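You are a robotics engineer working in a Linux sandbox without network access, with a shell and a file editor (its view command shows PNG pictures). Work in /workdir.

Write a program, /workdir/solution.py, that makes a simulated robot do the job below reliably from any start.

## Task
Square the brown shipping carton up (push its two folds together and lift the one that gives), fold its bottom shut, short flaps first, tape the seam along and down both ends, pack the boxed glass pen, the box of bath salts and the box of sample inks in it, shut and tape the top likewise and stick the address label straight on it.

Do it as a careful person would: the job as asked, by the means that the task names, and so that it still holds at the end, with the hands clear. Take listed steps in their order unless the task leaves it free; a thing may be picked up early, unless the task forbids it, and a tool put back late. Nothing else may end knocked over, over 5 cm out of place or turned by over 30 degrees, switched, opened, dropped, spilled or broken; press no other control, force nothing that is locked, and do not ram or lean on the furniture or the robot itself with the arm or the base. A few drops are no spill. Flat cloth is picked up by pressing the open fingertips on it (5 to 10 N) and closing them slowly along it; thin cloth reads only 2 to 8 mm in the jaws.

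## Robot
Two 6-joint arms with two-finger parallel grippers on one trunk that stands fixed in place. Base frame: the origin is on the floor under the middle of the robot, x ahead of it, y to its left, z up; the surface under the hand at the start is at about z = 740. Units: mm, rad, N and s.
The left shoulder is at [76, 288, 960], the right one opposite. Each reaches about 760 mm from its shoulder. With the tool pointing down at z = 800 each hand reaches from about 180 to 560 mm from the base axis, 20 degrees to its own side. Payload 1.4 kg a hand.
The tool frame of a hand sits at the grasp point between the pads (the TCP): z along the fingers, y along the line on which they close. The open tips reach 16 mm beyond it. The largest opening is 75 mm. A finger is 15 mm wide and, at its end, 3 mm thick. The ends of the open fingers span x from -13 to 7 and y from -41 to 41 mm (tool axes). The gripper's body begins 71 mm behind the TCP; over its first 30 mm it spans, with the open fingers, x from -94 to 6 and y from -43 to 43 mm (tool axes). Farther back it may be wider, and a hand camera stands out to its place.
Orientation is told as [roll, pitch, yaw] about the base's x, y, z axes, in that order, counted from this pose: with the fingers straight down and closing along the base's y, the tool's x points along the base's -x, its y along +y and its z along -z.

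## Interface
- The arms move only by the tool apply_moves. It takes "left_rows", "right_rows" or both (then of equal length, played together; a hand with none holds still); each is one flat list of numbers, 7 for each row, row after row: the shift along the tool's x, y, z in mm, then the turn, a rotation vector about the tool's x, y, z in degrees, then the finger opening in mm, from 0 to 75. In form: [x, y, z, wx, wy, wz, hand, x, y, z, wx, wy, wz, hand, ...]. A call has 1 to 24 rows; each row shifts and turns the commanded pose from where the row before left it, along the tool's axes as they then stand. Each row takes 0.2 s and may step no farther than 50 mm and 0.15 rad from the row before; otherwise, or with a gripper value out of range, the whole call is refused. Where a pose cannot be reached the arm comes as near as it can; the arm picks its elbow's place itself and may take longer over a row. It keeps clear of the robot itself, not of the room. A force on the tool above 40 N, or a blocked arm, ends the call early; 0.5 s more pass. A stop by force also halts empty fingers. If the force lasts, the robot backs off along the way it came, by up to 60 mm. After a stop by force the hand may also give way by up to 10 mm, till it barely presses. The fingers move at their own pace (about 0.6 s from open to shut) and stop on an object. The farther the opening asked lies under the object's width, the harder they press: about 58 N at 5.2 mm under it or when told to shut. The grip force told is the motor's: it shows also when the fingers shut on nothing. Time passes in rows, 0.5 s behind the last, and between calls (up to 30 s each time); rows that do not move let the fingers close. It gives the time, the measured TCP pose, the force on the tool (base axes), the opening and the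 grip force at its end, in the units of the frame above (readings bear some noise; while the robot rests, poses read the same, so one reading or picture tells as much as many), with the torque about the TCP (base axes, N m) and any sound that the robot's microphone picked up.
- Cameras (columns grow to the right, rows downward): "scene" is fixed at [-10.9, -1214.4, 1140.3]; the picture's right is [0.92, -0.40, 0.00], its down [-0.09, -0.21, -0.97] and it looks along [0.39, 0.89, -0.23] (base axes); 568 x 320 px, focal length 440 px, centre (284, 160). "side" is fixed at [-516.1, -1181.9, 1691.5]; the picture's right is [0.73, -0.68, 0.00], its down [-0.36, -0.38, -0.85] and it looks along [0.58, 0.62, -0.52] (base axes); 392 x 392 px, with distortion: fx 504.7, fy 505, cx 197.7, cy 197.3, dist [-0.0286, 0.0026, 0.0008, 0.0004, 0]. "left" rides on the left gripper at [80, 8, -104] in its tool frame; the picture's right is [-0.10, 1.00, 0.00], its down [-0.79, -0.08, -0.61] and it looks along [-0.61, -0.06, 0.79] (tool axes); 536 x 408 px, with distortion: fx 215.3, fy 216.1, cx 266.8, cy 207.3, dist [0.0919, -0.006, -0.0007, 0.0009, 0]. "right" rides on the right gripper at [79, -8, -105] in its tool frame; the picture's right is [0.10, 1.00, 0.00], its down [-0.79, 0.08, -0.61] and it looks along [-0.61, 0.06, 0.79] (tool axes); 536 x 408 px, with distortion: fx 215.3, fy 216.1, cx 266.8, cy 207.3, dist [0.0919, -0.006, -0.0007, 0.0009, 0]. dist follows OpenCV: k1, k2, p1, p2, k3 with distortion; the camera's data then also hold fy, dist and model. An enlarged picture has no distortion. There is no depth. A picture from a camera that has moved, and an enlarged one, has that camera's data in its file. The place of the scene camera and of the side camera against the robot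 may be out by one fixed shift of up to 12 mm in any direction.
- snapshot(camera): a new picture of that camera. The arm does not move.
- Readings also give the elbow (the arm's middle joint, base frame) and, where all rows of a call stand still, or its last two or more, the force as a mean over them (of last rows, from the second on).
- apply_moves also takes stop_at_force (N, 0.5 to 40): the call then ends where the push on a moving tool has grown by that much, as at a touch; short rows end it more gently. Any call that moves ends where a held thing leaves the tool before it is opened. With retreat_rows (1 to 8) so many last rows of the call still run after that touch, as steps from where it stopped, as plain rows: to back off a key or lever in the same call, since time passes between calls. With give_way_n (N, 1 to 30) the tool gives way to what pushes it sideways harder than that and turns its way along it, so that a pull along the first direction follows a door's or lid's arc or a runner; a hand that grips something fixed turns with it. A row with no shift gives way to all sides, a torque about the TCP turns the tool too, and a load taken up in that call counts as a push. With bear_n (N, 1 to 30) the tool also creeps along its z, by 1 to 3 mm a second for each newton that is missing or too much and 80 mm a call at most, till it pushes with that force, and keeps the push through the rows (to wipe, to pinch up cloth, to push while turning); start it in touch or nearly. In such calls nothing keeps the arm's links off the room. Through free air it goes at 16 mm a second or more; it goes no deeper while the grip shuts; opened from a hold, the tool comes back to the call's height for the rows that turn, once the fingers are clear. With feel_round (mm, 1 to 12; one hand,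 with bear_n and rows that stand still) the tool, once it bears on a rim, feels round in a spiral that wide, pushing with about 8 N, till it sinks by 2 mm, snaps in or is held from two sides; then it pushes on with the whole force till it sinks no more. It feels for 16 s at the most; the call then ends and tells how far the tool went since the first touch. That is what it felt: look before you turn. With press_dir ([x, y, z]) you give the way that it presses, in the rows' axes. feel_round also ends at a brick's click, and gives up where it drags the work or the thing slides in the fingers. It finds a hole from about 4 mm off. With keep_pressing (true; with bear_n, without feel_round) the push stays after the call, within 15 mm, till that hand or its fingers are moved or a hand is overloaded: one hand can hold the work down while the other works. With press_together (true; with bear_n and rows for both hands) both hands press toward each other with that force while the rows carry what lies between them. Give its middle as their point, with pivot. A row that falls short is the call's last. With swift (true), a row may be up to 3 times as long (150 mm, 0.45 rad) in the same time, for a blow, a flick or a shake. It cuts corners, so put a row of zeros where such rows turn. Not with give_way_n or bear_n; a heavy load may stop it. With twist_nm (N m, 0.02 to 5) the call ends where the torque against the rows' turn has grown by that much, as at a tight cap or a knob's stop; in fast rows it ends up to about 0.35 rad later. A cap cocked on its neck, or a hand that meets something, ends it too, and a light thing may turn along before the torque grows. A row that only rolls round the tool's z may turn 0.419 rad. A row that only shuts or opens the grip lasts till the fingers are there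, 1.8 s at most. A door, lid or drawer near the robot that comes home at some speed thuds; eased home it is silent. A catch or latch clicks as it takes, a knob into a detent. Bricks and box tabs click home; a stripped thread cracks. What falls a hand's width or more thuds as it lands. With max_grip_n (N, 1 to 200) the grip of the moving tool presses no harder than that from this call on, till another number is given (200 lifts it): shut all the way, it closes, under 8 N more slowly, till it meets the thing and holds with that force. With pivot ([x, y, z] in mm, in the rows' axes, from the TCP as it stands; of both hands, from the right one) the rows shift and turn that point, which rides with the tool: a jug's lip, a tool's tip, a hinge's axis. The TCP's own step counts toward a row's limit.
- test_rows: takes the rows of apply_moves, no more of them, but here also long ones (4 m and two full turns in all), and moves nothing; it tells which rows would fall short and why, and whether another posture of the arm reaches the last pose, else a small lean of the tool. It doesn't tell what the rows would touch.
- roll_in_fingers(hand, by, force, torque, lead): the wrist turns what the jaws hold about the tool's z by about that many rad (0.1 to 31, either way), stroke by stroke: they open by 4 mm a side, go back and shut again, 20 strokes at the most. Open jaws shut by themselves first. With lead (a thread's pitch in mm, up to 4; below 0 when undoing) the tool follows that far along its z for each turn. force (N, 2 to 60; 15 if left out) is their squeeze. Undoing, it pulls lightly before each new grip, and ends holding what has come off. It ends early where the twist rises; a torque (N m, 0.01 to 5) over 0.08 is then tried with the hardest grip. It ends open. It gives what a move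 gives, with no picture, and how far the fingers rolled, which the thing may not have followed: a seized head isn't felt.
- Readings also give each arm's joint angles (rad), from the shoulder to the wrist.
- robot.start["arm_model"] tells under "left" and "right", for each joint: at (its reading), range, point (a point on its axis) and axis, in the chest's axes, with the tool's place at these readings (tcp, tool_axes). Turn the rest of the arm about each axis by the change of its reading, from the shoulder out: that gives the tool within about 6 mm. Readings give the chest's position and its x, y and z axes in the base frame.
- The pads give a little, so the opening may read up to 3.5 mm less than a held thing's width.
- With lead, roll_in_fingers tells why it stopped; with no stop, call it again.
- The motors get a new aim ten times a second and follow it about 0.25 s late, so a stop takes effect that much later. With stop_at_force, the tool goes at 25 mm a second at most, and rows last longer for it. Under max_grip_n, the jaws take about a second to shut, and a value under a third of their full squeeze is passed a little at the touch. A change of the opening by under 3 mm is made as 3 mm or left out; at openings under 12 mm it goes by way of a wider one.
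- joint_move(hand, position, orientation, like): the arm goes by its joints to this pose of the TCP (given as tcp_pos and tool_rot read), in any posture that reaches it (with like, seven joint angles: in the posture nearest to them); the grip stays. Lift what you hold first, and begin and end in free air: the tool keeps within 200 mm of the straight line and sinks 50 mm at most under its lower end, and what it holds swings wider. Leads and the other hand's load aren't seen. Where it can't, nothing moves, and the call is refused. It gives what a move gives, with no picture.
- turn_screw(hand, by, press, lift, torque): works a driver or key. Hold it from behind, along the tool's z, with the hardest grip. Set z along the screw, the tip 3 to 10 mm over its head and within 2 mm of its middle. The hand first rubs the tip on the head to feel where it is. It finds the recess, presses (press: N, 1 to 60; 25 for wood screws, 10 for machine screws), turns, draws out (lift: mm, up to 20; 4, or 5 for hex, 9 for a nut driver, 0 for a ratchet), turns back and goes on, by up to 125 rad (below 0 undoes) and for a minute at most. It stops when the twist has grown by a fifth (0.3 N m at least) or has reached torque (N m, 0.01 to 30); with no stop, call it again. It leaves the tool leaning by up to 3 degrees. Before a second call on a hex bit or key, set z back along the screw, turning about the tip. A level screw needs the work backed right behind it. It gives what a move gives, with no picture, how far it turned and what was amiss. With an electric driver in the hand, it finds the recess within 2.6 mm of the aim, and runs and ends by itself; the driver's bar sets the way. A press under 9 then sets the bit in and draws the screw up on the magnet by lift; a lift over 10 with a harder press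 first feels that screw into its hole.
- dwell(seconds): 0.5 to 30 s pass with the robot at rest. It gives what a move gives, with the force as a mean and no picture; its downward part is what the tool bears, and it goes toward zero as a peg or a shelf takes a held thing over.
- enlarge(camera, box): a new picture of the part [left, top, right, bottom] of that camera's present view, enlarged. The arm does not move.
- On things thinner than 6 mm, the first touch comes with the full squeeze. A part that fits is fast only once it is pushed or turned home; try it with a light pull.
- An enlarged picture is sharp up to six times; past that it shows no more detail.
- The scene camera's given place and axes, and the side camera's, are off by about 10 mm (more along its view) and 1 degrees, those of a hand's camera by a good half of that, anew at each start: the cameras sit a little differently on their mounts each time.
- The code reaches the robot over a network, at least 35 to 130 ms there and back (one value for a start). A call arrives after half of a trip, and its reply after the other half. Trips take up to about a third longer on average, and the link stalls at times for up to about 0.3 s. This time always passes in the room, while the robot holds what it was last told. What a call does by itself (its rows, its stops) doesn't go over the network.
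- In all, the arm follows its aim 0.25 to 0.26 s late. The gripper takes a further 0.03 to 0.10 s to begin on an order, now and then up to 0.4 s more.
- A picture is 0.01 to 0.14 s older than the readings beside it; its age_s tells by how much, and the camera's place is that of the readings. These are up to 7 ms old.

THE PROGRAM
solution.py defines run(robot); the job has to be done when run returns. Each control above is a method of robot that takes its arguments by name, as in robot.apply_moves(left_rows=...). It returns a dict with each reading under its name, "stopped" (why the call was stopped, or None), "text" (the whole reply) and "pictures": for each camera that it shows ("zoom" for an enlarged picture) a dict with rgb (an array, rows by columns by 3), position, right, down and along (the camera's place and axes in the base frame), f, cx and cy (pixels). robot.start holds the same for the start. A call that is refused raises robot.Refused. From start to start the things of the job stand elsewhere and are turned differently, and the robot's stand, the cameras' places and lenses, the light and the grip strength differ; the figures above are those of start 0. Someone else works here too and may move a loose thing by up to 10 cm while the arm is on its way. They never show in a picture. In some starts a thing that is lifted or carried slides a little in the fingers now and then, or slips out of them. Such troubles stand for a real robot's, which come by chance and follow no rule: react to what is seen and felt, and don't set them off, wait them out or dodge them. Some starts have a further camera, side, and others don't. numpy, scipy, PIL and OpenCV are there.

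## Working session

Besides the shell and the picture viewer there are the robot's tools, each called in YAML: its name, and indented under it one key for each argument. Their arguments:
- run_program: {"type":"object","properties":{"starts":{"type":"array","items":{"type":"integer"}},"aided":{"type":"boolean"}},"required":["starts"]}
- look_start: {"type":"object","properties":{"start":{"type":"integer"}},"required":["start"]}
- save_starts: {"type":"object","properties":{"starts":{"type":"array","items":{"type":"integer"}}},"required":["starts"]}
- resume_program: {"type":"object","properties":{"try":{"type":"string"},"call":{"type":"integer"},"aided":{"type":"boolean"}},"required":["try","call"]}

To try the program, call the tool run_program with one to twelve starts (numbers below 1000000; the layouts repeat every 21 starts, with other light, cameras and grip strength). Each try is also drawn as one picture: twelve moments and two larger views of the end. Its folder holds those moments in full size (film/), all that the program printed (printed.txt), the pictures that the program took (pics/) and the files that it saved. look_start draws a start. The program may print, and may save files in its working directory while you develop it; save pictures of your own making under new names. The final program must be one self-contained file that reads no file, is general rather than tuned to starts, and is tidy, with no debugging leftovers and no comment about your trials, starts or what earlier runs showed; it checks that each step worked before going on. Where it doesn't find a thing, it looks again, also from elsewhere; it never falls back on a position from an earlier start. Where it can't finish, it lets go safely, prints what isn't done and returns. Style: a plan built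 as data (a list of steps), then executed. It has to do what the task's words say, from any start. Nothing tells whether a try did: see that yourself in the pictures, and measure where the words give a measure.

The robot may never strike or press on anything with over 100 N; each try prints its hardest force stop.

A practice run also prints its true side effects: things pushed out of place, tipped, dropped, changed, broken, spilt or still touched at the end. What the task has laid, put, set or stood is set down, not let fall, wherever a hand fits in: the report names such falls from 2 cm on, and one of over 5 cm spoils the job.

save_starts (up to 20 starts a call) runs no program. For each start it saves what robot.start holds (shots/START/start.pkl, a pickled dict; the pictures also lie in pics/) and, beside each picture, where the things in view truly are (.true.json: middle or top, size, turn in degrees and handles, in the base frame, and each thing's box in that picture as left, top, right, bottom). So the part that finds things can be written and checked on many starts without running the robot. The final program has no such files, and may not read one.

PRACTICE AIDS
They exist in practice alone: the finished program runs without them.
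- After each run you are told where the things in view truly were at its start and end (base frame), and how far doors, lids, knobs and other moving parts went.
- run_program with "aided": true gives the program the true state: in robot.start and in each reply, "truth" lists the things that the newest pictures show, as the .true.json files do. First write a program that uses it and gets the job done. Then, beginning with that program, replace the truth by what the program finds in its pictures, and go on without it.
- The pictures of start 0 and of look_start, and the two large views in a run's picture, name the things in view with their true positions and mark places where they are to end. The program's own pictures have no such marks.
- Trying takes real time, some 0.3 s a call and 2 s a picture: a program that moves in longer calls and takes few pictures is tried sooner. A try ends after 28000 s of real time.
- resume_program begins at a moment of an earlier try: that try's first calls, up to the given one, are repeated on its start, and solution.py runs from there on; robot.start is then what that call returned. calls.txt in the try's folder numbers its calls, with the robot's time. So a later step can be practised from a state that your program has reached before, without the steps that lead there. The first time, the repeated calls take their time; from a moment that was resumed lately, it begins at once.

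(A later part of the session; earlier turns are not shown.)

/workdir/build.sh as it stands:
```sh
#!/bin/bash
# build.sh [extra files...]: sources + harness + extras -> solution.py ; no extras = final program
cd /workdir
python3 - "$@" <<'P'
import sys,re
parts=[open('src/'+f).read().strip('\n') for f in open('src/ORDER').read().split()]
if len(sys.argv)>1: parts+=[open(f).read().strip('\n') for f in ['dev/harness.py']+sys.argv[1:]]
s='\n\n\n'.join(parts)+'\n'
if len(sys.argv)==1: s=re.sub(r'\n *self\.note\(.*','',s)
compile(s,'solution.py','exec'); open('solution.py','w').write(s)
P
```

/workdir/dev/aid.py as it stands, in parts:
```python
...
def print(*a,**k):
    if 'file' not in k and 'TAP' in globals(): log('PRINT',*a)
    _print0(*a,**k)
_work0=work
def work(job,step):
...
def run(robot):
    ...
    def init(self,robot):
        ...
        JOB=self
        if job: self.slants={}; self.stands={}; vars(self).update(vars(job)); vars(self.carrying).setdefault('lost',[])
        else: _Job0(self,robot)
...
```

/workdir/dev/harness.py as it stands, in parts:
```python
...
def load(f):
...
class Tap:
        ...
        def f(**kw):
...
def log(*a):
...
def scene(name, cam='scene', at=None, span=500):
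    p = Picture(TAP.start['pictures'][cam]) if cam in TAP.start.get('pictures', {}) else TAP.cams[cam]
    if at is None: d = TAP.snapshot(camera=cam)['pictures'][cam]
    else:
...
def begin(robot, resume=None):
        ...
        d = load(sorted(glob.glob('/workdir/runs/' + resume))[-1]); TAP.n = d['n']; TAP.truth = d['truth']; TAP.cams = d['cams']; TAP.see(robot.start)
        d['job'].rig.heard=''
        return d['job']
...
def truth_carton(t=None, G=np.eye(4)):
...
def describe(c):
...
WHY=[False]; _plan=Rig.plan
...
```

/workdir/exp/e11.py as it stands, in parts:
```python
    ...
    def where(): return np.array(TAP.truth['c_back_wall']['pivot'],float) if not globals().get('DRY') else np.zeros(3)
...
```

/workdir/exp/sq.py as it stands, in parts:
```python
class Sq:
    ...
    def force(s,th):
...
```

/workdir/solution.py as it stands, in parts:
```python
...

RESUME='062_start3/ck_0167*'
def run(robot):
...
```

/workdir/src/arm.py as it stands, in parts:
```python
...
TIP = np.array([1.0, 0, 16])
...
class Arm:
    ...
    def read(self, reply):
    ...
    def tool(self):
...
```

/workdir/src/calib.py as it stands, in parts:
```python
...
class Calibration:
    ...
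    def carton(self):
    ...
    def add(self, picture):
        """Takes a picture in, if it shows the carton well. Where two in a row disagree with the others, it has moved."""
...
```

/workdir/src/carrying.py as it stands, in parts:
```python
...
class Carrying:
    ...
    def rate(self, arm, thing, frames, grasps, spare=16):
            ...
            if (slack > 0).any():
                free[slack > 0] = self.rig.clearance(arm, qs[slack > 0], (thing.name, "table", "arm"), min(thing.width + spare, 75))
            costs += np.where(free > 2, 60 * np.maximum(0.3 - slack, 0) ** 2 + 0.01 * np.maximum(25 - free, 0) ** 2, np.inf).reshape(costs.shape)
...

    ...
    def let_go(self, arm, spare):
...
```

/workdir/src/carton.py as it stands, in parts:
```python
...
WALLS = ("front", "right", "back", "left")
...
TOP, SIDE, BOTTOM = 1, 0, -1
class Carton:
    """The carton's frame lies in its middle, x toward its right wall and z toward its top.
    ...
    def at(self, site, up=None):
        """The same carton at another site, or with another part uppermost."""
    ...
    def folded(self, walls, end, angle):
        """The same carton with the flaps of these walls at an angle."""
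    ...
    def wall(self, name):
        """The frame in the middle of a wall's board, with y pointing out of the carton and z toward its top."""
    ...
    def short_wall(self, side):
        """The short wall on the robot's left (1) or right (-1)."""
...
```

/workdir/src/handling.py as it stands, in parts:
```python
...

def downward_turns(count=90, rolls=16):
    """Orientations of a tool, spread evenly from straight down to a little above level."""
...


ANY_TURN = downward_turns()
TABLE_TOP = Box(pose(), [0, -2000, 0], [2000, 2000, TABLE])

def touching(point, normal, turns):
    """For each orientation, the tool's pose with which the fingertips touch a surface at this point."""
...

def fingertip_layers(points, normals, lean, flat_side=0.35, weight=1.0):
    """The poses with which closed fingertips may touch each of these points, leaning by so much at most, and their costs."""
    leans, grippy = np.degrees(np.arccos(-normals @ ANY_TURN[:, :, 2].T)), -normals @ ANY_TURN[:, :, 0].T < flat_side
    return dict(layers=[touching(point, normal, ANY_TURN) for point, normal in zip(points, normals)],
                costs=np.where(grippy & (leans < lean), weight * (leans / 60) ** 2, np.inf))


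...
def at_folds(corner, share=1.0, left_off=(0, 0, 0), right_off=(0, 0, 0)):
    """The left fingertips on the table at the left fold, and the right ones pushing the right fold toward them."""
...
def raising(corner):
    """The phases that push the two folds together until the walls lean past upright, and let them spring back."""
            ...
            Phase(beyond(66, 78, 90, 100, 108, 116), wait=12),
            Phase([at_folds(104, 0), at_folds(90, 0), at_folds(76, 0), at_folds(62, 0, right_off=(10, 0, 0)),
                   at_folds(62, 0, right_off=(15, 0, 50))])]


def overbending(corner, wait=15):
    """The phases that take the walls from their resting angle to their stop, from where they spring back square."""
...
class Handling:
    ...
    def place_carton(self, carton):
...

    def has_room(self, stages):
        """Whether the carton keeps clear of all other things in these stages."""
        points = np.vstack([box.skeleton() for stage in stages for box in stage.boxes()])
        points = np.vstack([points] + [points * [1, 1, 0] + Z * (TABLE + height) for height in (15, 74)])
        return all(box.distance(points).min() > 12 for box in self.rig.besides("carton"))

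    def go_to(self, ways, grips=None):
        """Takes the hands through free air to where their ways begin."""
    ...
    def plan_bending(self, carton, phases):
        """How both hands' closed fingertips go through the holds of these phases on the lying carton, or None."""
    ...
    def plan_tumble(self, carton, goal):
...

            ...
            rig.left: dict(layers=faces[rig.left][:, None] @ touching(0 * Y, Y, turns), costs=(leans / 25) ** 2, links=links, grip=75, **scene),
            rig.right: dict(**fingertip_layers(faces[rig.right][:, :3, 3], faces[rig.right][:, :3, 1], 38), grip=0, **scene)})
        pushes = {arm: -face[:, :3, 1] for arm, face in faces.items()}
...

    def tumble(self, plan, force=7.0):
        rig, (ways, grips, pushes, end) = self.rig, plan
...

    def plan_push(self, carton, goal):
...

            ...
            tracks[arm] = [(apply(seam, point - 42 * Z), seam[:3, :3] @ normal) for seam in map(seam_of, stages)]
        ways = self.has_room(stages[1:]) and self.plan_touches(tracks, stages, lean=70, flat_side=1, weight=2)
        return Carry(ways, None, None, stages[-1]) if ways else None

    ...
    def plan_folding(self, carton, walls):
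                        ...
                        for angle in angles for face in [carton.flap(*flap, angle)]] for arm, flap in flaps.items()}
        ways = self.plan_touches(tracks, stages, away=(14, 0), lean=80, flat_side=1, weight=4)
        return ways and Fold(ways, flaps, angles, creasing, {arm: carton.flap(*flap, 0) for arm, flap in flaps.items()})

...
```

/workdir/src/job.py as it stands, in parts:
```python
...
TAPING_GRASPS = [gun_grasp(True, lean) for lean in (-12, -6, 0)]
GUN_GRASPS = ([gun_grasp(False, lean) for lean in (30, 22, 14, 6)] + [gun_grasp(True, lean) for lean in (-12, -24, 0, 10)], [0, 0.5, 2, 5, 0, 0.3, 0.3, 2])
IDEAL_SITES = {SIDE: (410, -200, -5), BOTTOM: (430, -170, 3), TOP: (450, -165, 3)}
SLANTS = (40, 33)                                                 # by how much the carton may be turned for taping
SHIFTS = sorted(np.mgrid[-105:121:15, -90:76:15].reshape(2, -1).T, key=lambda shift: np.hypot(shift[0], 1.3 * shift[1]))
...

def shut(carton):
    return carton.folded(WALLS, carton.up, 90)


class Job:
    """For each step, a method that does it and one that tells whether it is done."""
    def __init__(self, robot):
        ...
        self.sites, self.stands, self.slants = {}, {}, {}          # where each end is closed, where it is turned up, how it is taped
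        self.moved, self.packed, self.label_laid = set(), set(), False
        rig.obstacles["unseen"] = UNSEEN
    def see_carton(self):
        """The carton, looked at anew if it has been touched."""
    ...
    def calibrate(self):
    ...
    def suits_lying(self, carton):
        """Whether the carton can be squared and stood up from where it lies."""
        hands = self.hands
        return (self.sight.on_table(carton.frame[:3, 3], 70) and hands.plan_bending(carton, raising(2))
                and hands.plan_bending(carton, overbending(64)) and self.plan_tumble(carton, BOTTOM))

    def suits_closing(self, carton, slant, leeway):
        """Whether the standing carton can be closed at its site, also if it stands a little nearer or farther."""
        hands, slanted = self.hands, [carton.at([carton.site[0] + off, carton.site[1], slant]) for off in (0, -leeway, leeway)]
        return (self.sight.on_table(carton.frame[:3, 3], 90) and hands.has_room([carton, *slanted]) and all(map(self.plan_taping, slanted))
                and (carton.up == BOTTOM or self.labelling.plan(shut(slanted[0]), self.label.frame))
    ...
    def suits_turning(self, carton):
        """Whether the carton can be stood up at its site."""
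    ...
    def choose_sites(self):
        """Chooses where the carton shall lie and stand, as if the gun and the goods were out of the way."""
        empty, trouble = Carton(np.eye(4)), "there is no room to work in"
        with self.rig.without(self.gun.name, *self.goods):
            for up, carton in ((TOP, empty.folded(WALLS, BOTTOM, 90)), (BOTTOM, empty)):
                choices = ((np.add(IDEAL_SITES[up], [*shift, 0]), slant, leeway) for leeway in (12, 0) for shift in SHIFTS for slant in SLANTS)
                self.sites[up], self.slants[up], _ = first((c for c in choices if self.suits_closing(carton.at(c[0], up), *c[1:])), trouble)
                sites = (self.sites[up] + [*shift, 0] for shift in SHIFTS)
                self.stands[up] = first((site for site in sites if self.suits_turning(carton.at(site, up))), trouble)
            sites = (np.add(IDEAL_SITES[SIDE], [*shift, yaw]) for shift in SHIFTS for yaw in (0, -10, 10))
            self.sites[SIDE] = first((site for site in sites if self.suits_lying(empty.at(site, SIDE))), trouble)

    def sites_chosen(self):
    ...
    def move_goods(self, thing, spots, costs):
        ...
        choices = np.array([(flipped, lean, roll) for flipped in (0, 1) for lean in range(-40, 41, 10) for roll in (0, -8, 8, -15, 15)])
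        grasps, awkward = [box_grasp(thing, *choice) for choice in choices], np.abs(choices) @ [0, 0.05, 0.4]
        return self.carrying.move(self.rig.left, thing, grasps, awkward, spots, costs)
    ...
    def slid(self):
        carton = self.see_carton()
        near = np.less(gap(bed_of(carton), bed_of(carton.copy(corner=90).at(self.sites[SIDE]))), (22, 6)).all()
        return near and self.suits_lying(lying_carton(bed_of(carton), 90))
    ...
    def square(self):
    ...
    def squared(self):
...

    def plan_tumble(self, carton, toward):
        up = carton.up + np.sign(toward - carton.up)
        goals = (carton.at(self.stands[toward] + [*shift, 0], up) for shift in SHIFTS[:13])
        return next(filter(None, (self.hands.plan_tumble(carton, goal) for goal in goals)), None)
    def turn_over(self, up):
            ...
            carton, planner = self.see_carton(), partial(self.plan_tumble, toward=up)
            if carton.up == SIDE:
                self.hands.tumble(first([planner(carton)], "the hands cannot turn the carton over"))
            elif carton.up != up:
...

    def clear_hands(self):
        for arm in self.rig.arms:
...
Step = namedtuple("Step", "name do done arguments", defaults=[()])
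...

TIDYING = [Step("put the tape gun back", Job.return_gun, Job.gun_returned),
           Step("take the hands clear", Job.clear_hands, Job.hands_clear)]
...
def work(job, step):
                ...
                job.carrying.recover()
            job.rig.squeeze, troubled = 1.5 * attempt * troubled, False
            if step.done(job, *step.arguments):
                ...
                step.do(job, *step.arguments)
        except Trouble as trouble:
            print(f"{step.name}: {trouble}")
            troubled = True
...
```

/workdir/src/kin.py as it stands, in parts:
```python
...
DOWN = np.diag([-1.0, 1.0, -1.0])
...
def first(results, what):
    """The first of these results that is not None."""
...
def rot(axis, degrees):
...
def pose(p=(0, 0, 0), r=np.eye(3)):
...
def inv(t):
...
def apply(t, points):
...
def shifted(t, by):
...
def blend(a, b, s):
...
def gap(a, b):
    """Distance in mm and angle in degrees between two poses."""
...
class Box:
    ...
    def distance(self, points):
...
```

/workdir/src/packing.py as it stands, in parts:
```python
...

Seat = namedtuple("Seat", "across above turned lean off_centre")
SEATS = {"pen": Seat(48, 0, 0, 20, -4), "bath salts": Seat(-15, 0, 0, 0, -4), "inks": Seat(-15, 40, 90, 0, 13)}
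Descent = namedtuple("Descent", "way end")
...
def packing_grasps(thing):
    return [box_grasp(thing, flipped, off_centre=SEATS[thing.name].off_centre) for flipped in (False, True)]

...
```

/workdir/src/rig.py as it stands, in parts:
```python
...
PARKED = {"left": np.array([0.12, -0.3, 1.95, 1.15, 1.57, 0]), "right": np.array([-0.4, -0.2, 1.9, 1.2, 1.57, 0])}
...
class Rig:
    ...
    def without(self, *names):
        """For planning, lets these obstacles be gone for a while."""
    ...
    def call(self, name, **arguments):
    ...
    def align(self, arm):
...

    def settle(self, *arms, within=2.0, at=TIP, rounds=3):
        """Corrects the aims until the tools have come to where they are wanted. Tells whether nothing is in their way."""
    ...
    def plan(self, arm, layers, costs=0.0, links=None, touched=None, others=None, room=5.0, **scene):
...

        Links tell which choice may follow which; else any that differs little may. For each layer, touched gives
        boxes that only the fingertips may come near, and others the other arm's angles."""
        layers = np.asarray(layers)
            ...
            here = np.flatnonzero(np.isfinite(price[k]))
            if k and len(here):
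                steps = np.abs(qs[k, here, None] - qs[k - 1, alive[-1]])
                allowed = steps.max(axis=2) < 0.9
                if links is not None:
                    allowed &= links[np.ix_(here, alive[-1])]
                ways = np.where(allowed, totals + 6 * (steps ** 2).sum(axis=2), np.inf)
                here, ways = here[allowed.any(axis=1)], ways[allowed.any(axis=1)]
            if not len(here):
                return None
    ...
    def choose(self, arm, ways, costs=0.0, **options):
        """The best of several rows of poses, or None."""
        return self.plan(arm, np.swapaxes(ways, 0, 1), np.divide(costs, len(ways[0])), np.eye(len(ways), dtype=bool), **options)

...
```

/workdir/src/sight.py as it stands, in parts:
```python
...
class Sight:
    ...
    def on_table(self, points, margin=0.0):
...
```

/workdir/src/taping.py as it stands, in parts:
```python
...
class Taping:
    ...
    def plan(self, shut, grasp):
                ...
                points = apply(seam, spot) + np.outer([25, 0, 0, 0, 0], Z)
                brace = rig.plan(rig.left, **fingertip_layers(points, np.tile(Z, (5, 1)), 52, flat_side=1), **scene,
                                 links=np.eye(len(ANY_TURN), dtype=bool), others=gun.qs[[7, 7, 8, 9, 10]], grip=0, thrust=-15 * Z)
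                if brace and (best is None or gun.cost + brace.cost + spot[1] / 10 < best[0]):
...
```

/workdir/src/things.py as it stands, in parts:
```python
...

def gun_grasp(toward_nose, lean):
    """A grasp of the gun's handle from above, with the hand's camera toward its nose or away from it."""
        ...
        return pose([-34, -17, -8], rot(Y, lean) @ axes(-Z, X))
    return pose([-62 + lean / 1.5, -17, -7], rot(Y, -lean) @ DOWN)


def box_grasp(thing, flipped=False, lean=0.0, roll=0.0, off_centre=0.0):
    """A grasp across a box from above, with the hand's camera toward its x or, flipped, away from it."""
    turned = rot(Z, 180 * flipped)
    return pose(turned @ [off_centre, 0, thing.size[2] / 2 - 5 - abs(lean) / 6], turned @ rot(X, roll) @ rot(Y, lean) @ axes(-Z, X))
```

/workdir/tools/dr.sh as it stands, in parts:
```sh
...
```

```bash
cd /workdir && cat > /tmp/e.py <<'E'
exec(open('/workdir/tools/sub.py').read())
sub('src/handling.py',
('def downward_turns(count=90, rolls=16):','def downward_turns(count, rolls):'),
('ANY_TURN = downward_turns()\n','COARSE_TURNS, FINE_TURNS = downward_turns(90, 16), downward_turns(220, 16)\n'),
('''def fingertip_layers(points, normals, lean, flat_side=0.35, weight=1.0):
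    """The poses with which closed fingertips may touch each of these points, leaning by so much at most, and their costs."""
    leans, grippy = np.degrees(np.arccos(-normals @ ANY_TURN[:, :, 2].T)), -normals @ ANY_TURN[:, :, 0].T < flat_side
    return dict(layers=[touching(point, normal, ANY_TURN) for point, normal in zip(points, normals)],
                costs=np.where(grippy & (leans < lean), weight * (leans / 60) ** 2, np.inf))
''','''def fingertip_layers(points, normals, lean, flat_side=0.35, weight=1.0, steady=True):
    """The poses with which closed fingertips may touch each of these points, leaning by so much at most, and their costs.

    They slip when they lean far on their flat side, or roll; a steady hand keeps its orientation."""
    turns = FINE_TURNS if steady else COARSE_TURNS
    leans = np.degrees(np.arccos(-normals @ turns[:, :, 2].T))
    allowed = (leans < lean) & (-normals @ turns[:, :, 0].T < flat_side)
    useful = allowed.all(axis=0) if steady else allowed.any(axis=0)
    return dict(layers=[touching(point, normal, turns[useful]) for point, normal in zip(points, normals)],
                costs=np.where(allowed, weight * (leans / 60) ** 2, np.inf)[:, useful], links=steady or None)
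'''),
('''at_folds(62, 0, right_off=(10, 0, 0)),
                   at_folds(62, 0, right_off=(15, 0, 50))])]''','''at_folds(62, 0, (-12, 0, 3), (12, 0, 0)),
                   at_folds(62, 0, (-24, 0, 45), (17, 0, 50))])]'''),
('''    def has_room(self, stages):
        """Whether the carton keeps clear of all other things in these stages."""''','''    def has_room(self, stages, margin=3.0):
        """Whether the carton keeps clear of all other things in these stages."""'''),
('''box.distance(points).min() > 12 for''','''box.distance(points).min() > margin - self.rig.squeeze for'''),
('faces[rig.right][:, :3, 1], 38), grip=0','faces[rig.right][:, :3, 1], 38, weight=3), grip=0'),
('def tumble(self, plan, force=7.0):','def tumble(self, plan, force=9.0):'),
('lean=70, flat_side=1, weight=2)','lean=70, flat_side=1, weight=2, steady=False)'),
('lean=80, flat_side=1, weight=4)','lean=80, flat_side=1, weight=4, steady=False)'),
)
sub('src/taping.py',('''**scene,
                                 links=np.eye(len(ANY_TURN), dtype=bool), others=''','''**scene,
                                 others='''))
sub('src/label.py',('''links=np.eye(len(ANY_TURN), dtype=bool), ''',''))
sub('src/rig.py',
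('''Links tell which choice may follow which; else any that differs little may. For each layer, touched gives
        boxes that only the fingertips may come near, and others the other arm's angles."""''',
'''Links tell which choice may follow which (True: only the same one); else any that differs little may. For each
        layer, touched gives boxes that only the fingertips may come near, and others the other arm's angles."""'''),
('''            if k and len(here):
                steps = np.abs(qs[k, here, None] - qs[k - 1, alive[-1]])
                allowed = steps.max(axis=2) < 0.9
                if links is not None:
                    allowed &= links[np.ix_(here, alive[-1])]
                ways = np.where(allowed, totals + 6 * (steps ** 2).sum(axis=2), np.inf)
                here, ways = here[allowed.any(axis=1)], ways[allowed.any(axis=1)]
''','''            if k and len(here):
                allowed = here[:, None] == alive[-1] if links is True else np.ones((len(here), len(totals)), bool)
                to, of = np.nonzero(allowed if np.ndim(links) < 2 else links[np.ix_(here, alive[-1])])
                steps, ways = np.abs(qs[k, here[to]] - qs[k - 1, alive[-1][of]]), np.full(allowed.shape, np.inf)
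                ways[to, of] = np.where(steps.max(axis=1) < 0.9, totals[of] + 6 * (steps ** 2).sum(axis=1), np.inf)
                here, ways = (a[np.isfinite(ways).any(axis=1)] for a in (here, ways))
'''),
('np.divide(costs, len(ways[0])), np.eye(len(ways), dtype=bool), **options)','np.divide(costs, len(ways[0])), True, **options)'),
)
sub('src/things.py',
('''def gun_grasp(toward_nose, lean):''','''def gun_grasp(toward_nose, lean, roll=0.0):'''),
('''    return pose([-62 + lean / 1.5, -17, -7], rot(Y, -lean) @ DOWN)''','''    return pose([-42 - abs(lean - 30) * (2 if lean > 30 else 0.67), -17, -7 + abs(roll) / 8], rot(X, -roll) @ rot(Y, -lean) @ DOWN)'''),
('''def box_grasp(thing, flipped=False, lean=0.0, roll=0.0, off_centre=0.0):''','''def box_grasp(thing, flipped=False, lean=0.0, roll=0.0, off_centre=0.0, depth=15.0):'''),
('''    turned = rot(Z, 180 * flipped)
    return pose(turned @ [off_centre, 0, thing.size[2] / 2 - 5 - abs(lean) / 6], turned''','''    turned, height = rot(Z, 180 * flipped), max(thing.size[2] - depth, 22 + 0.5 * abs(roll))
    return pose(turned @ [off_centre, 0, height - thing.size[2] / 2], turned'''),
)
sub('src/packing.py',
('"across above turned lean off_centre")','"across above turned lean off_centre depth")'),
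('Seat(48, 0, 0, 20, -4), "bath salts": Seat(-15, 0, 0, 0, -4), "inks": Seat(-15, 40, 90, 0, 13)','Seat(48, 0, 0, 20, -4, 7), "bath salts": Seat(-15, 0, 0, 0, -4, 9), "inks": Seat(-15, 40, 90, 0, 13, 6)'),
('off_centre=SEATS[thing.name].off_centre) for','0, 0, *SEATS[thing.name][-2:]) for'),
)
sub('src/carrying.py',
('(thing.name, "table", "arm"), min(thing.width + spare, 75))','(thing.name, "table", "arm"), min(thing.width + spare, 75), touched=[TABLE_TOP])'),
)
sub('src/job.py',
('''GUN_GRASPS = ([gun_grasp(False, lean) for lean in (30, 22, 14, 6)] + [gun_grasp(True, lean) for lean in (-12, -24, 0, 10)], [0, 0.5, 2, 5, 0, 0.3, 0.3, 2])''',
'''GUN_CHOICES = {(False, 30): 0, (False, 22): 0.5, (False, 14): 2, (False, 6): 5, (True, -12): 0, (True, -24): 0.3, (True, 0): 0.3, (True, 10): 2,
               (False, 35): 3, (False, 30, 10): 3, (False, 35, 12): 6, (False, 35, 20): 10, (False, 38, 26): 16, (False, 35, -12): 6}
GUN_GRASPS = [gun_grasp(*choice) for choice in GUN_CHOICES], list(GUN_CHOICES.values())'''),
('np.abs(choices) @ [0, 0.05, 0.4]','np.abs(choices) ** [1, 1, 3] @ [0, 0.05, 0.007]'),
)
E
python3 /tmp/e.py; grep -n "align(" src/*.py; cat tools/sub.py
```

```text
src/rig.py:143:    def align(self, arm):
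def sub(path,*pairs):
    path='/workdir/'+path; s=open(path).read()
    for a,b in pairs:
        assert s.count(a)==1,(path,a,s.count(a)); s=s.replace(a,b)
    open(path,'w').write(s)
```

```bash
cd /workdir && cat > /tmp/e.py <<'E'
exec(open('/workdir/tools/sub.py').read())
s=open('/workdir/src/rig.py').read(); i=s.index('    def align(self'); j=s.index('    def settle(self'); open('/workdir/src/rig.py','w').write(s[:i]+s[j:])
sub('src/job.py',
('''def shut(carton):
    return carton.folded(WALLS, carton.up, 90)
''','''NO_ROOM = "there is no room to work in"


def shut(carton):
    return carton.folded(WALLS, carton.up, 90)


def roomiest(sites, suits):
    """The first of these sites that suits even if the carton misses it by as much as may be."""
    misses = np.array([[1, 0, 0.25], [1, 0, -0.25], [-1, 0, 0], [0, 0, 0]])
    return first((site for leeway in (16, 9, 3) for site in sites if all(map(suits, site + leeway * misses))), NO_ROOM)
'''),
('''        return (self.sight.on_table(carton.frame[:3, 3], 70) and hands.plan_bending(carton, raising(2))
                and hands.plan_bending(carton, overbending(64)) and self.plan_tumble(carton, BOTTOM))''',
'''        return (self.sight.on_table(carton.frame[:3, 3], 70) and hands.plan_bending(carton, raising(2))
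                and hands.plan_bending(carton, overbending(64)) and self.plan_tumble(carton, BOTTOM, 3))'''),
('hands.has_room([carton, *slanted]) and','hands.has_room([carton, *slanted], 10) and'),
('''        empty, trouble = Carton(np.eye(4)), "there is no room to work in"
''','''        empty, shifts = Carton(np.eye(4)), np.array([[*shift, 0] for shift in SHIFTS])
'''),
('''                choices = ((np.add(IDEAL_SITES[up], [*shift, 0]), slant, leeway) for leeway in (12, 0) for shift in SHIFTS for slant in SLANTS)
                self.sites[up], self.slants[up], _ = first((c for c in choices if self.suits_closing(carton.at(c[0], up), *c[1:])), trouble)
                sites = (self.sites[up] + [*shift, 0] for shift in SHIFTS)
                self.stands[up] = first((site for site in sites if self.suits_turning(carton.at(site, up))), trouble)
            sites = (np.add(IDEAL_SITES[SIDE], [*shift, yaw]) for shift in SHIFTS for yaw in (0, -10, 10))
            self.sites[SIDE] = first((site for site in sites if self.suits_lying(empty.at(site, SIDE))), trouble)
''','''                choices = ((site, slant, leeway) for leeway in (12, 0) for site in IDEAL_SITES[up] + shifts for slant in SLANTS)
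                self.sites[up], self.slants[up], _ = first((c for c in choices if self.suits_closing(carton.at(c[0], up), *c[1:])), NO_ROOM)
                self.stands[up] = roomiest(self.sites[up] + shifts[:40], lambda site: self.suits_turning(carton.at(site, up)))
            sites = [site + [0, 0, yaw] for site in IDEAL_SITES[SIDE] + shifts[:60] for yaw in (0, 8)]
            self.sites[SIDE] = roomiest(sites, lambda site: self.suits_lying(empty.at(site, SIDE)))
'''),
('''    def plan_tumble(self, carton, toward):
        up = carton.up + np.sign(toward - carton.up)
        goals = (carton.at(self.stands[toward] + [*shift, 0], up) for shift in SHIFTS[:13])''',
'''    def plan_tumble(self, carton, toward, choices=13):
        up = carton.up + np.sign(toward - carton.up)
        goals = (carton.at(self.stands[toward] + [*shift, 0], up) for shift in SHIFTS[:choices])'''),
('''            if carton.up == SIDE:
                self.hands''','''            if carton.up == SIDE and not self.squared():
                self.square()
            elif carton.up == SIDE:
                self.hands'''),
('''(22, 6)).all()''','''np.multiply([20, 6], 1 + self.attempt / 2)).all()'''),
('''self.moved, self.packed, self.label_laid = set(), set(), False''','''self.moved, self.packed, self.label_laid, self.attempt = set(), set(), False, 0'''),
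('''    def clear_hands(self):''','''    def let_go(self):
        self.carrying.recover()

    def hands_empty(self):
        return not self.carrying.loads

    def clear_hands(self):'''),
('''TIDYING = [Step("put the tape''','''TIDYING = [Step("set down what the hands hold", Job.let_go, Job.hands_empty),
           Step("put the tape'''),
('''            job.rig.squeeze, troubled = 1.5 * attempt * troubled, False''','''            job.attempt, job.rig.squeeze, troubled = attempt, 1.5 * attempt * troubled, False'''),
('except Trouble as trouble:\n            print','except Exception as trouble:\n            print'),
)
sub('dev/aid.py',
('''    if 'file' not in k and 'TAP' in globals(): log('PRINT',*a)''','''    if 'file' not in k and 'TAP' in globals(): log('PRINT',*a)
    e=sys.exc_info()[1]
    if 'file' not in k and e is not None and not isinstance(e,(Trouble,StopIteration)) and sys._getframe(1).f_code.co_name=='work': raise e'''),
("if job: self.slants={}; self.stands={};","if job: self.slants={}; self.stands={}; self.attempt=0;"),
)
E
python3 /tmp/e.py; ./build.sh dev/aid.py; T=4 tools/dr.sh 4 5 7 11
```

```text
[4] sites {1: [450, -165, 3], -1: [430, -170, 3], 0: [410, -215, 3]} {1: 33, -1: 40} {1: [420, -165, 3], -1: [430, -170, 3]}
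stick the label on: the left arm cannot follow its way
Done.
4 dry: robot s 1066 cpu s 128
[5] sites {1: [435, -165, 3], -1: [430, -170, 3], 0: [410, -200, 3]} {1: 40, -1: 40} {1: [405, -180, 3], -1: [400, -170, 3]}
Done.
5 dry: robot s 1096 cpu s 112
[7] sites {1: [435, -165, 3], -1: [430, -170, 3], 0: [395, -200, 3]} {1: 40, -1: 40} {1: [405, -195, 3], -1: [415, -215, 3]}
Done.
7 dry: robot s 1121 cpu s 134
[11] sites {1: [450, -150, 3], -1: [460, -170, 3], 0: [455, -200, -5]} {1: 40, -1: 40} {1: [465, -150, 3], -1: [475, -170, 3]}
pack the bath salts: the left hand cannot pass the bath salts to the right one
stopped after step 15
11 dry: robot s 582 cpu s 140
```

```bash
cd /workdir && cat > /tmp/t.py <<'E'
import os; os.environ['OMP_NUM_THREADS']=os.environ['OPENBLAS_NUM_THREADS']='1'
exec(open('/workdir/tools/lib.py').read())
fs={int(f.split('_start')[1].split('/')[0])%21:f for f in sorted(glob.glob('/workdir/runs/*/ck_*_s3.pkl'))}
for n in (5,7):
  job=load(fs[n])['job']; rig=job.rig; hands=job.hands; print(n,[a.errors[:6] for a in rig.arms],rig.obstacles['room'][0].frame[:2,3])
  for a in rig.arms: a.goal=PARKED[a.name]; a.calibrate(a.errors)
  with rig.without('tape gun','pen','inks','bath salts'):
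    for x in range(390,471,20):
        row=[]
        for yaw in (-5,3,10):
            s=''
            for y in range(-140,-231,-30):
                c=Carton(np.eye(4)).at([x,y,yaw],SIDE); p=hands.plan_tumble(c,c.at(c.site,BOTTOM))
                s+=' %2.0f'%max(np.degrees(np.arccos((p.pushes[rig.right]*p.ways[rig.right].poses[:,:3,2]).sum(1)))) if p else '  .'
            row.append(s)
        print(x,' |'.join(row))
    WHY[0]='print'; c=Carton(np.eye(4)).at([435,-165,3],SIDE); hands.plan_tumble(c,c.at(c.site,BOTTOM)); WHY[0]=False
E
python3 /tmp/t.py; grep -B3 -A12 "STEP 15" /tmp/dry/11/log.txt | cut -c1-150; grep "put" /tmp/dry/11/log.txt | head;  grep -A8 "STEP 20" /tmp/dry/4/log.txt | cut -c1-150
```

```text
5 [array([ 0.6, -0.3, -0. ,  1.5,  2.6,  1.1]), array([ 0.4,  0.2,  0.7, -0.3,  1. ,  3.2])] [ 852.5 -319.9]
390  18 27 27 30 | 21 31 31 37 | 25 35 35 35
410  18 27 27 30 | 21 31 31 37 | 25 35 35 35
430   .  .  . 30 |  .  . 31 37 | 25 35 35 35
450   .  .  .  . |  .  .  .  . |  .  .  . 35
470   .  .  .  . |  .  .  .  . |  .  .  .  .
7 [array([-0.4,  0.2, -0.1, -1.7, -3.4, -3.9]), array([ 0.2, -0.1,  0.6, -1.2,  1.4,  0.9])] [ 844.8 -278. ]
335 527s   put [420.  80.] 150
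340 533s   take right pen [420.  80.] 150 tool z [0.0, 0.0, -1.0]
355 563s   end True cpu3
355 563s STEP 15 pack the bath salts
357 567s   poor view left 0.93 ((290, 400), (40, 75))
359 568s   seen [468.7, -143.0, 2.2] up1.00 c93.0 [90,90,90,90] [0,0,0,0]
359 568s PRINT pack the bath salts: the left hand cannot pass the bath salts to the right one
362 571s PRINT pack the bath salts: the left hand cannot pass the bath salts to the right one
365 574s PRINT pack the bath salts: the left hand cannot pass the bath salts to the right one
368 577s PRINT pack the bath salts: the left hand cannot pass the bath salts to the right one
371 580s PRINT pack the bath salts: the left hand cannot pass the bath salts to the right one
374 582s   end False cpu7
374 582s PRINT stopped after step 15
374 582s PRINT 11 dry: robot s 582 cpu s 140
62 11s   put [480. 400.] -90
75 34s   put [ 450. -620.] 36
275 392s   put [ 450. -620.] 36
335 527s   put [420.  80.] 150
594 961s STEP 20 stick the label on
594 961s   no plan left 3 layers: 1:4['touched']
601 975s   poor view left 0.95 ((290, 400), (40, 75))
603 977s   seen [453.4, -162.4, 34.6] up1.00 c93.0 [90,90,90,90] [90,90,90,90]
603 977s   no plan left 4 layers: 1:-8['carton']
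603 977s   no plan left 4 layers: 0:-4['carton'] 1:-11['carton']
603 977s   no plan left 4 layers: 0:-13['carton'] 1:-7['carton'] 2:-2['carton']
603 977s   no plan left 4 layers: 0:-14['carton'] 1:-14['carton'] 2:0['carton']
603 977s   no plan left 6 layers: 4:-1['touched']Traceback (most recent call last):
  File "/tmp/t.py", line 13, in <module>
    c=Carton(np.eye(4)).at([x,y,yaw],SIDE); p=hands.plan_tumble(c,c.at(c.site,BOTTOM))
                                              ~~~~~~~~~~~~~~~~~^^^^^^^^^^^^^^^^^^^^^^^
  File "handling.py", line 203, in plan_tumble
  File "handling.py", line 121, in has_room
  File "handling.py", line 121, in <genexpr>
AttributeError: 'Rig' object has no attribute 'squeeze'
```

```bash
cd /workdir && sed -i "s/^        d\['job'\].rig.heard=''/        d['job'].rig.heard=''; d['job'].rig.squeeze=0.0/" dev/harness.py && cat > exp/tum.py <<'E'
RESUME='062_start3/ck_0167*'
def run(robot):
    global JOB
    job=JOB=begin(robot,RESUME); rig=job.rig; hands=job.hands; c=job.see_carton()
    def rep(tag):
        rig.call('snapshot',camera='scene'); c=truth_carton(G=job.G)
        log(tag,describe(c)[:82],*[f"| {a.name[0]} on {apply(inv(c.wall(c.short_wall(a.side))),apply(a.tool,TIP))} n {(-c.wall(c.short_wall(a.side))[:3,1]@a.tool[:3,:3]).round(2).tolist()} F {a.force.round()}" for a in rig.arms]); return c
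    for up,site in ((BOTTOM,[415,-190,3]),(SIDE,[410,-170,8]),(BOTTOM,[410,-200,5]),(SIDE,[410,-140,0]),(BOTTOM,[420,-140,3])):
        plan=next(filter(None,(hands.plan_tumble(c,c.at(np.add(site,[*s,0]),up)) for s in SHIFTS[:13])),None)
        if not plan: log('no plan'); break
        ways,grips,pushes,end=plan; force=9
        hands.go_to(ways,grips)
        rig.straight({arm: shifted(way.poses[1], 2 * pushes[arm][1]) for arm, way in ways.items()}, rows=5)
        rig.straight({arm: way.poses[1] for arm, way in ways.items()}, {arm: force * pushes[arm][1] for arm in ways}, rows=4)
        rep('clamp')
        for part in (slice(2,6),slice(6,-2),slice(-2,-1)):
            rig.straight({arm: way.poses[part] for arm, way in ways.items()}, {arm: force * pushes[arm][part] for arm in ways}, step=12, degrees=3)
            rep('  ..')
        rig.straight({arm: way.poses[-2:] for arm, way in ways.items()}, rows=4)
        c=rep('free'); log('wanted',end.site); c=c.at(c.site); hands.place_carton(c)
E
./build.sh dev/aid.py exp/tum.py
```

```text
(no output)
```

resume_program:
  try: "062_start3"
  call: 167
  aided: true

```text
start 3: the program ran to its end; ended at 378 s after 17 calls; force stops 0; side effects: po carton back is still touched; picture: runs/068_start3/film.png
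truly, at the start (base frame, mm): boxed glass pen middle [348.0, 189.0, 756.0], turned -84.0 degrees; brown shipping carton inside top [477.0, -71.0, 818.0], turned -98.0 degrees; box of bath salts middle [451.0, 241.0, 760.0], turned 109.0 degrees; box of sample inks middle [539.0, 208.0, 762.0], turned 90.0 degrees; address label middle [657.0, 123.0, 815.0], turned -100.0 degrees; brown shipping carton back bottom flap middle [414.0, -214.0, 751.0], turned to 0.0 degrees (shut 90.0, open 0.0); brown shipping carton front bottom flap middle [433.0, -65.0, 742.0], turned to 0.0 degrees (shut 90.0, open 0.0); brown shipping carton left bottom flap middle [442.0, -26.0, 748.0], turned to 0.0 degrees (shut 90.0, open 0.0); brown shipping carton back wall middle [507.0, -226.0, 751.0], turned to 178.0 degrees (shut 90.0, open 0.0); brown shipping carton left wall middle [531.0, -38.0, 748.0], turned to 2.0 degrees (shut 90.0, open 0.0); brown shipping carton back top flap middle [600.0, -238.0, 751.0], turned to 0.0 degrees (shut 90.0, open 0.0); brown shipping carton front top flap middle [619.0, -90.0, 742.0], turned to 0.0 degrees (shut 90.0, open 0.0); brown shipping carton left top flap middle [621.0, -49.0, 748.0], turned to 0.0 degrees (shut 90.0, open 0.0); label feeder middle [682.0, 119.0, 777.0], turned -100.0 degrees
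truly, at the end (base frame, mm): brown shipping carton middle [404.0, -224.0, 742.0], turned -95.0 degrees; boxed glass pen middle [355.0, 424.0, 756.0], turned 90.0 degrees; box of bath salts middle [451.0, 241.0, 760.0], turned 109.0 degrees; box of sample inks middle [539.0, 208.0, 762.0], turned 90.0 degrees; address label middle [657.0, 123.0, 815.0], turned -100.0 degrees; brown shipping carton back wall middle [398.0, -297.0, 876.0], turned to 119.3 degrees (shut 90.0, open 0.0); brown shipping carton back top flap middle [492.0, -305.0, 876.0], turned to 0.1 degrees (shut 90.0, open 0.0); brown shipping carton right wall middle [392.0, -377.0, 808.0], turned to 60.7 degrees (shut 90.0, open 0.0); brown shipping carton right top flap middle [481.0, -385.0, 808.0], turned to 0.1 degrees (shut 90.0, open 0.0); brown shipping carton left wall middle [411.0, -145.0, 810.0], turned to 60.7 degrees (shut 90.0, open 0.0); brown shipping carton back bottom flap middle [305.0, -290.0, 876.0], turned to 0.1 degrees (shut 90.0, open 0.0); brown shipping carton left bottom flap middle [321.0, -137.0, 810.0], turned to 0.0 degrees (shut 90.0, open 0.0); brown shipping carton right bottom flap middle [302.0, -370.0, 808.0], turned to 0.0 degrees (shut 90.0, open 0.0); brown shipping carton left top flap middle [500.0, -152.0, 810.0], turned to 0.0 degrees (shut 90.0, open 0.0); brown shipping carton front top flap middle [498.0, -232.0, 742.0], turned to 0.7 degrees (shut 90.0, open 0.0); brown shipping carton front bottom flap middle [311.0, -217.0, 742.0], turned to 0.0 degrees (shut 90.0, open 0.0)
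truly, parts that move: brown shipping carton back bottom flap turns from 90 (shut) to 0 (open) degrees: 0 at the start, 0 to 0.1 on the way, 0.1 at the end; brown shipping carton front bottom flap turns from 90 (shut) to 0 (open) degrees: 0 at the start, 0 to 0 on the way, 0 at the end; brown shipping carton left bottom flap turns from 90 (shut) to 0 (open) degrees: 0 at the start, 0 to 0 on the way, 0 at the end; brown shipping carton back wall turns from 90 (shut) to 0 (open) degrees: 178 at the start, 84.7 to 178 on the way, 119.3 at the end; brown shipping carton left wall turns from 90 (shut) to 0 (open) degrees: 2 at the start, 2 to 95.3 on the way, 60.7 at the end; brown shipping carton back top flap turns from 90 (shut) to 0 (open) degrees: 0 at the start, 0 to 0.1 on the way, 0.1 at the end; brown shipping carton front top flap turns from 90 (shut) to 0 (open) degrees: 0 at the start, 0 to 0.7 on the way, 0.7 at the end; brown shipping carton left top flap turns from 90 (shut) to 0 (open) degrees: 0 at the start, 0 to 0 on the way, 0 at the end
```

```bash
cd /workdir && cat runs/068_start3/log.txt | grep -v arrived | sed 's/  */ /g' | cut -c1-250
```

```text
176 366s clamp at [ 417.7 -201.7 818.7] x [-0.07, -1.0, -0.0] z [1.0, -0.07, 0.0] corner 92.2 bo | l on [-1.5 0.9 -2. ] n [-0.34, 0.01, 0.94] F [-0. 6. 0.] | r on [ 0.4 1.6 -2.5] n [-0.27, 0.33, 0.91] F [-3. -5. 1.]
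178 370s .. at [ 405.8 -221.7 818.7] x [-0.08, -1.0, -0.0] z [1.0, -0.08, 0.0] corner 92.6 bo | l on [-97.2 6.3 -8.5] n [-0.08, -0.02, 1.0] F [-1. 2. -6.] | r on [102.2 -45.3 3.9] n [-0.2, 0.27, 0.94] F [ 1. -2. -2.]
180 375s .. at [ 405.8 -221.7 818.7] x [-0.08, -1.0, -0.0] z [1.0, -0.08, 0.0] corner 92.6 bo | l on [-82.4 13.8 -12.4] n [-0.03, -0.13, 0.99] F [-1. -0. 1.] | r on [ 88.1 -53.9 8.7] n [-0.19, 0.27, 0.94] F [-0. 0. 2.]
182 376s .. at [ 405.8 -218.2 818.3] x [-0.08, -1.0, -0.0] z [1.0, -0.08, -0.0] corner 95.3 b | l on [-63.6 8. -12.4] n [-0.07, -0.17, 0.98] F [-3. 1. 2.] | r on [ 89.5 -53.1 7.8] n [-0.09, 0.23, 0.97] F [ 2. -2. 5.]
184 378s free at [ 403. -260.3 809.7] x [-0.07, -1.0, -0.0] z [1.0, -0.07, 0.0] corner 61.6 bo | l on [ -6.1 109.7 -13.9] n [0.33, 0.24, 0.92] F [ 2. -2. -3.] | r on [ 45.3 -83.9 25.3] n [-0.62, 0.48, 0.62] F [-3. 4. 4.]
184 378s wanted [ 415. -190. 3.]
184 378s no plan
```

```bash
cd /workdir && grep -h "grasp" runs/062_start3/log.txt | cut -c1-150; cat > exp/tum.py <<'E'
RESUME='062_start3/ck_0167*'
def run(robot):
    global JOB
    job=JOB=begin(robot,RESUME); rig=job.rig; hands=job.hands; c=job.see_carton()
    def rep(tag):
        rig.call('snapshot',camera='scene'); c=truth_carton(G=job.G)
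        log(tag,describe(c)[:84],*[f"| {a.name[0]} on {apply(inv(c.wall(c.short_wall(a.side))),apply(a.tool,TIP))} e {apply(a.tool,TIP)-apply(a.target,TIP)} {gap(a.tool,a.target)[1]:.1f}d F {a.force.round()}" for a in rig.arms]); return c
    ways,grips,pushes,end=hands.plan_tumble(c,c.at([415,-190,3],BOTTOM)); force=9
    hands.go_to(ways,grips)
    rig.straight({arm: shifted(way.poses[1], 2 * pushes[arm][1]) for arm, way in ways.items()}, rows=5)
    rig.straight({arm: way.poses[1] for arm, way in ways.items()}, {arm: force * pushes[arm][1] for arm in ways}, rows=4)
    rep('clamp')
    for k in (1,2,3,4):
      for s in (.25,.5,.75,1):
        rig.straight({arm: blend(way.poses[k],way.poses[k+1],s) for arm, way in ways.items()}, {arm: force * pushes[arm][k] for arm in ways}, step=12, degrees=3)
        rep(f'{k+s}')
E
./build.sh dev/aid.py exp/tum.py
```

```text
61 150s   grasp0 pen [-0.  -0.1  3.1] [-0.  -0.1 -0.2] w 42.8 true-old [-2.2 -3.9  0.6] 0
65 159s   grasp pen [-0.  -0.1  1.4] [-0.   0.1  0. ] w 42.8 true-old [-4.9 -1.4 -0.7] 0
81 181s   grasp0 tape gun [-2.4 -0.2 -1. ] [ 0.  -0.8  0.1] w 21.8 true-old [1.2 0.6 1.3] 0
84 185s   grasp tape gun [-2.4  0.4  1.8] [-0.1  0.1 -0.3] w 21.8 true-old [ 1.  -0.7 -0.8] 1
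```

resume_program:
  try: "062_start3"
  call: 167
  aided: true

```text
start 3: the program ran to its end; ended at 385 s after 43 calls; force stops 0; side effects: none; picture: runs/069_start3/film.png
truly, at the start (base frame, mm): boxed glass pen middle [348.0, 189.0, 756.0], turned -84.0 degrees; brown shipping carton inside top [477.0, -71.0, 818.0], turned -98.0 degrees; box of bath salts middle [451.0, 241.0, 760.0], turned 109.0 degrees; box of sample inks middle [539.0, 208.0, 762.0], turned 90.0 degrees; address label middle [657.0, 123.0, 815.0], turned -100.0 degrees; brown shipping carton back bottom flap middle [414.0, -214.0, 751.0], turned to 0.0 degrees (shut 90.0, open 0.0); brown shipping carton front bottom flap middle [433.0, -65.0, 742.0], turned to 0.0 degrees (shut 90.0, open 0.0); brown shipping carton left bottom flap middle [442.0, -26.0, 748.0], turned to 0.0 degrees (shut 90.0, open 0.0); brown shipping carton back wall middle [507.0, -226.0, 751.0], turned to 178.0 degrees (shut 90.0, open 0.0); brown shipping carton left wall middle [531.0, -38.0, 748.0], turned to 2.0 degrees (shut 90.0, open 0.0); brown shipping carton back top flap middle [600.0, -238.0, 751.0], turned to 0.0 degrees (shut 90.0, open 0.0); brown shipping carton front top flap middle [619.0, -90.0, 742.0], turned to 0.0 degrees (shut 90.0, open 0.0); brown shipping carton left top flap middle [621.0, -49.0, 748.0], turned to 0.0 degrees (shut 90.0, open 0.0); label feeder middle [682.0, 119.0, 777.0], turned -100.0 degrees
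truly, at the end (base frame, mm): brown shipping carton middle [406.0, -220.0, 742.0], turned -95.0 degrees; boxed glass pen middle [355.0, 424.0, 756.0], turned 90.0 degrees; box of bath salts middle [451.0, 241.0, 760.0], turned 109.0 degrees; box of sample inks middle [539.0, 208.0, 762.0], turned 90.0 degrees; address label middle [657.0, 123.0, 815.0], turned -100.0 degrees; brown shipping carton back wall middle [406.0, -214.0, 895.0], turned to 87.5 degrees (shut 90.0, open 0.0); brown shipping carton left wall middle [416.0, -100.0, 819.0], turned to 92.5 degrees (shut 90.0, open 0.0); brown shipping carton right wall middle [397.0, -333.0, 819.0], turned to 92.5 degrees (shut 90.0, open 0.0); brown shipping carton left bottom flap middle [326.0, -93.0, 819.0], turned to 0.0 degrees (shut 90.0, open 0.0); brown shipping carton back top flap middle [500.0, -221.0, 895.0], turned to 0.1 degrees (shut 90.0, open 0.0); brown shipping carton back bottom flap middle [313.0, -206.0, 895.0], turned to 0.1 degrees (shut 90.0, open 0.0); brown shipping carton right top flap middle [486.0, -341.0, 819.0], turned to 0.1 degrees (shut 90.0, open 0.0); brown shipping carton left top flap middle [505.0, -108.0, 819.0], turned to 0.0 degrees (shut 90.0, open 0.0); brown shipping carton right bottom flap middle [307.0, -326.0, 819.0], turned to 0.0 degrees (shut 90.0, open 0.0); brown shipping carton front top flap middle [499.0, -228.0, 742.0], turned to 0.6 degrees (shut 90.0, open 0.0); brown shipping carton front bottom flap middle [312.0, -213.0, 742.0], turned to 0.0 degrees (shut 90.0, open 0.0)
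truly, parts that move: brown shipping carton back bottom flap turns from 90 (shut) to 0 (open) degrees: 0 at the start, 0 to 0.1 on the way, 0.1 at the end; brown shipping carton front bottom flap turns from 90 (shut) to 0 (open) degrees: 0 at the start, 0 to 0 on the way, 0 at the end; brown shipping carton left bottom flap turns from 90 (shut) to 0 (open) degrees: 0 at the start, 0 to 0 on the way, 0 at the end; brown shipping carton back wall turns from 90 (shut) to 0 (open) degrees: 178 at the start, 61.7 to 178 on the way, 87.5 at the end; brown shipping carton left wall turns from 90 (shut) to 0 (open) degrees: 2 at the start, 2 to 118.3 on the way, 92.5 at the end; brown shipping carton back top flap turns from 90 (shut) to 0 (open) degrees: 0 at the start, 0 to 0.1 on the way, 0.1 at the end; brown shipping carton front top flap turns from 90 (shut) to 0 (open) degrees: 0 at the start, 0 to 0.7 on the way, 0.6 at the end; brown shipping carton left top flap turns from 90 (shut) to 0 (open) degrees: 0 at the start, 0 to 0 on the way, 0 at the end
```

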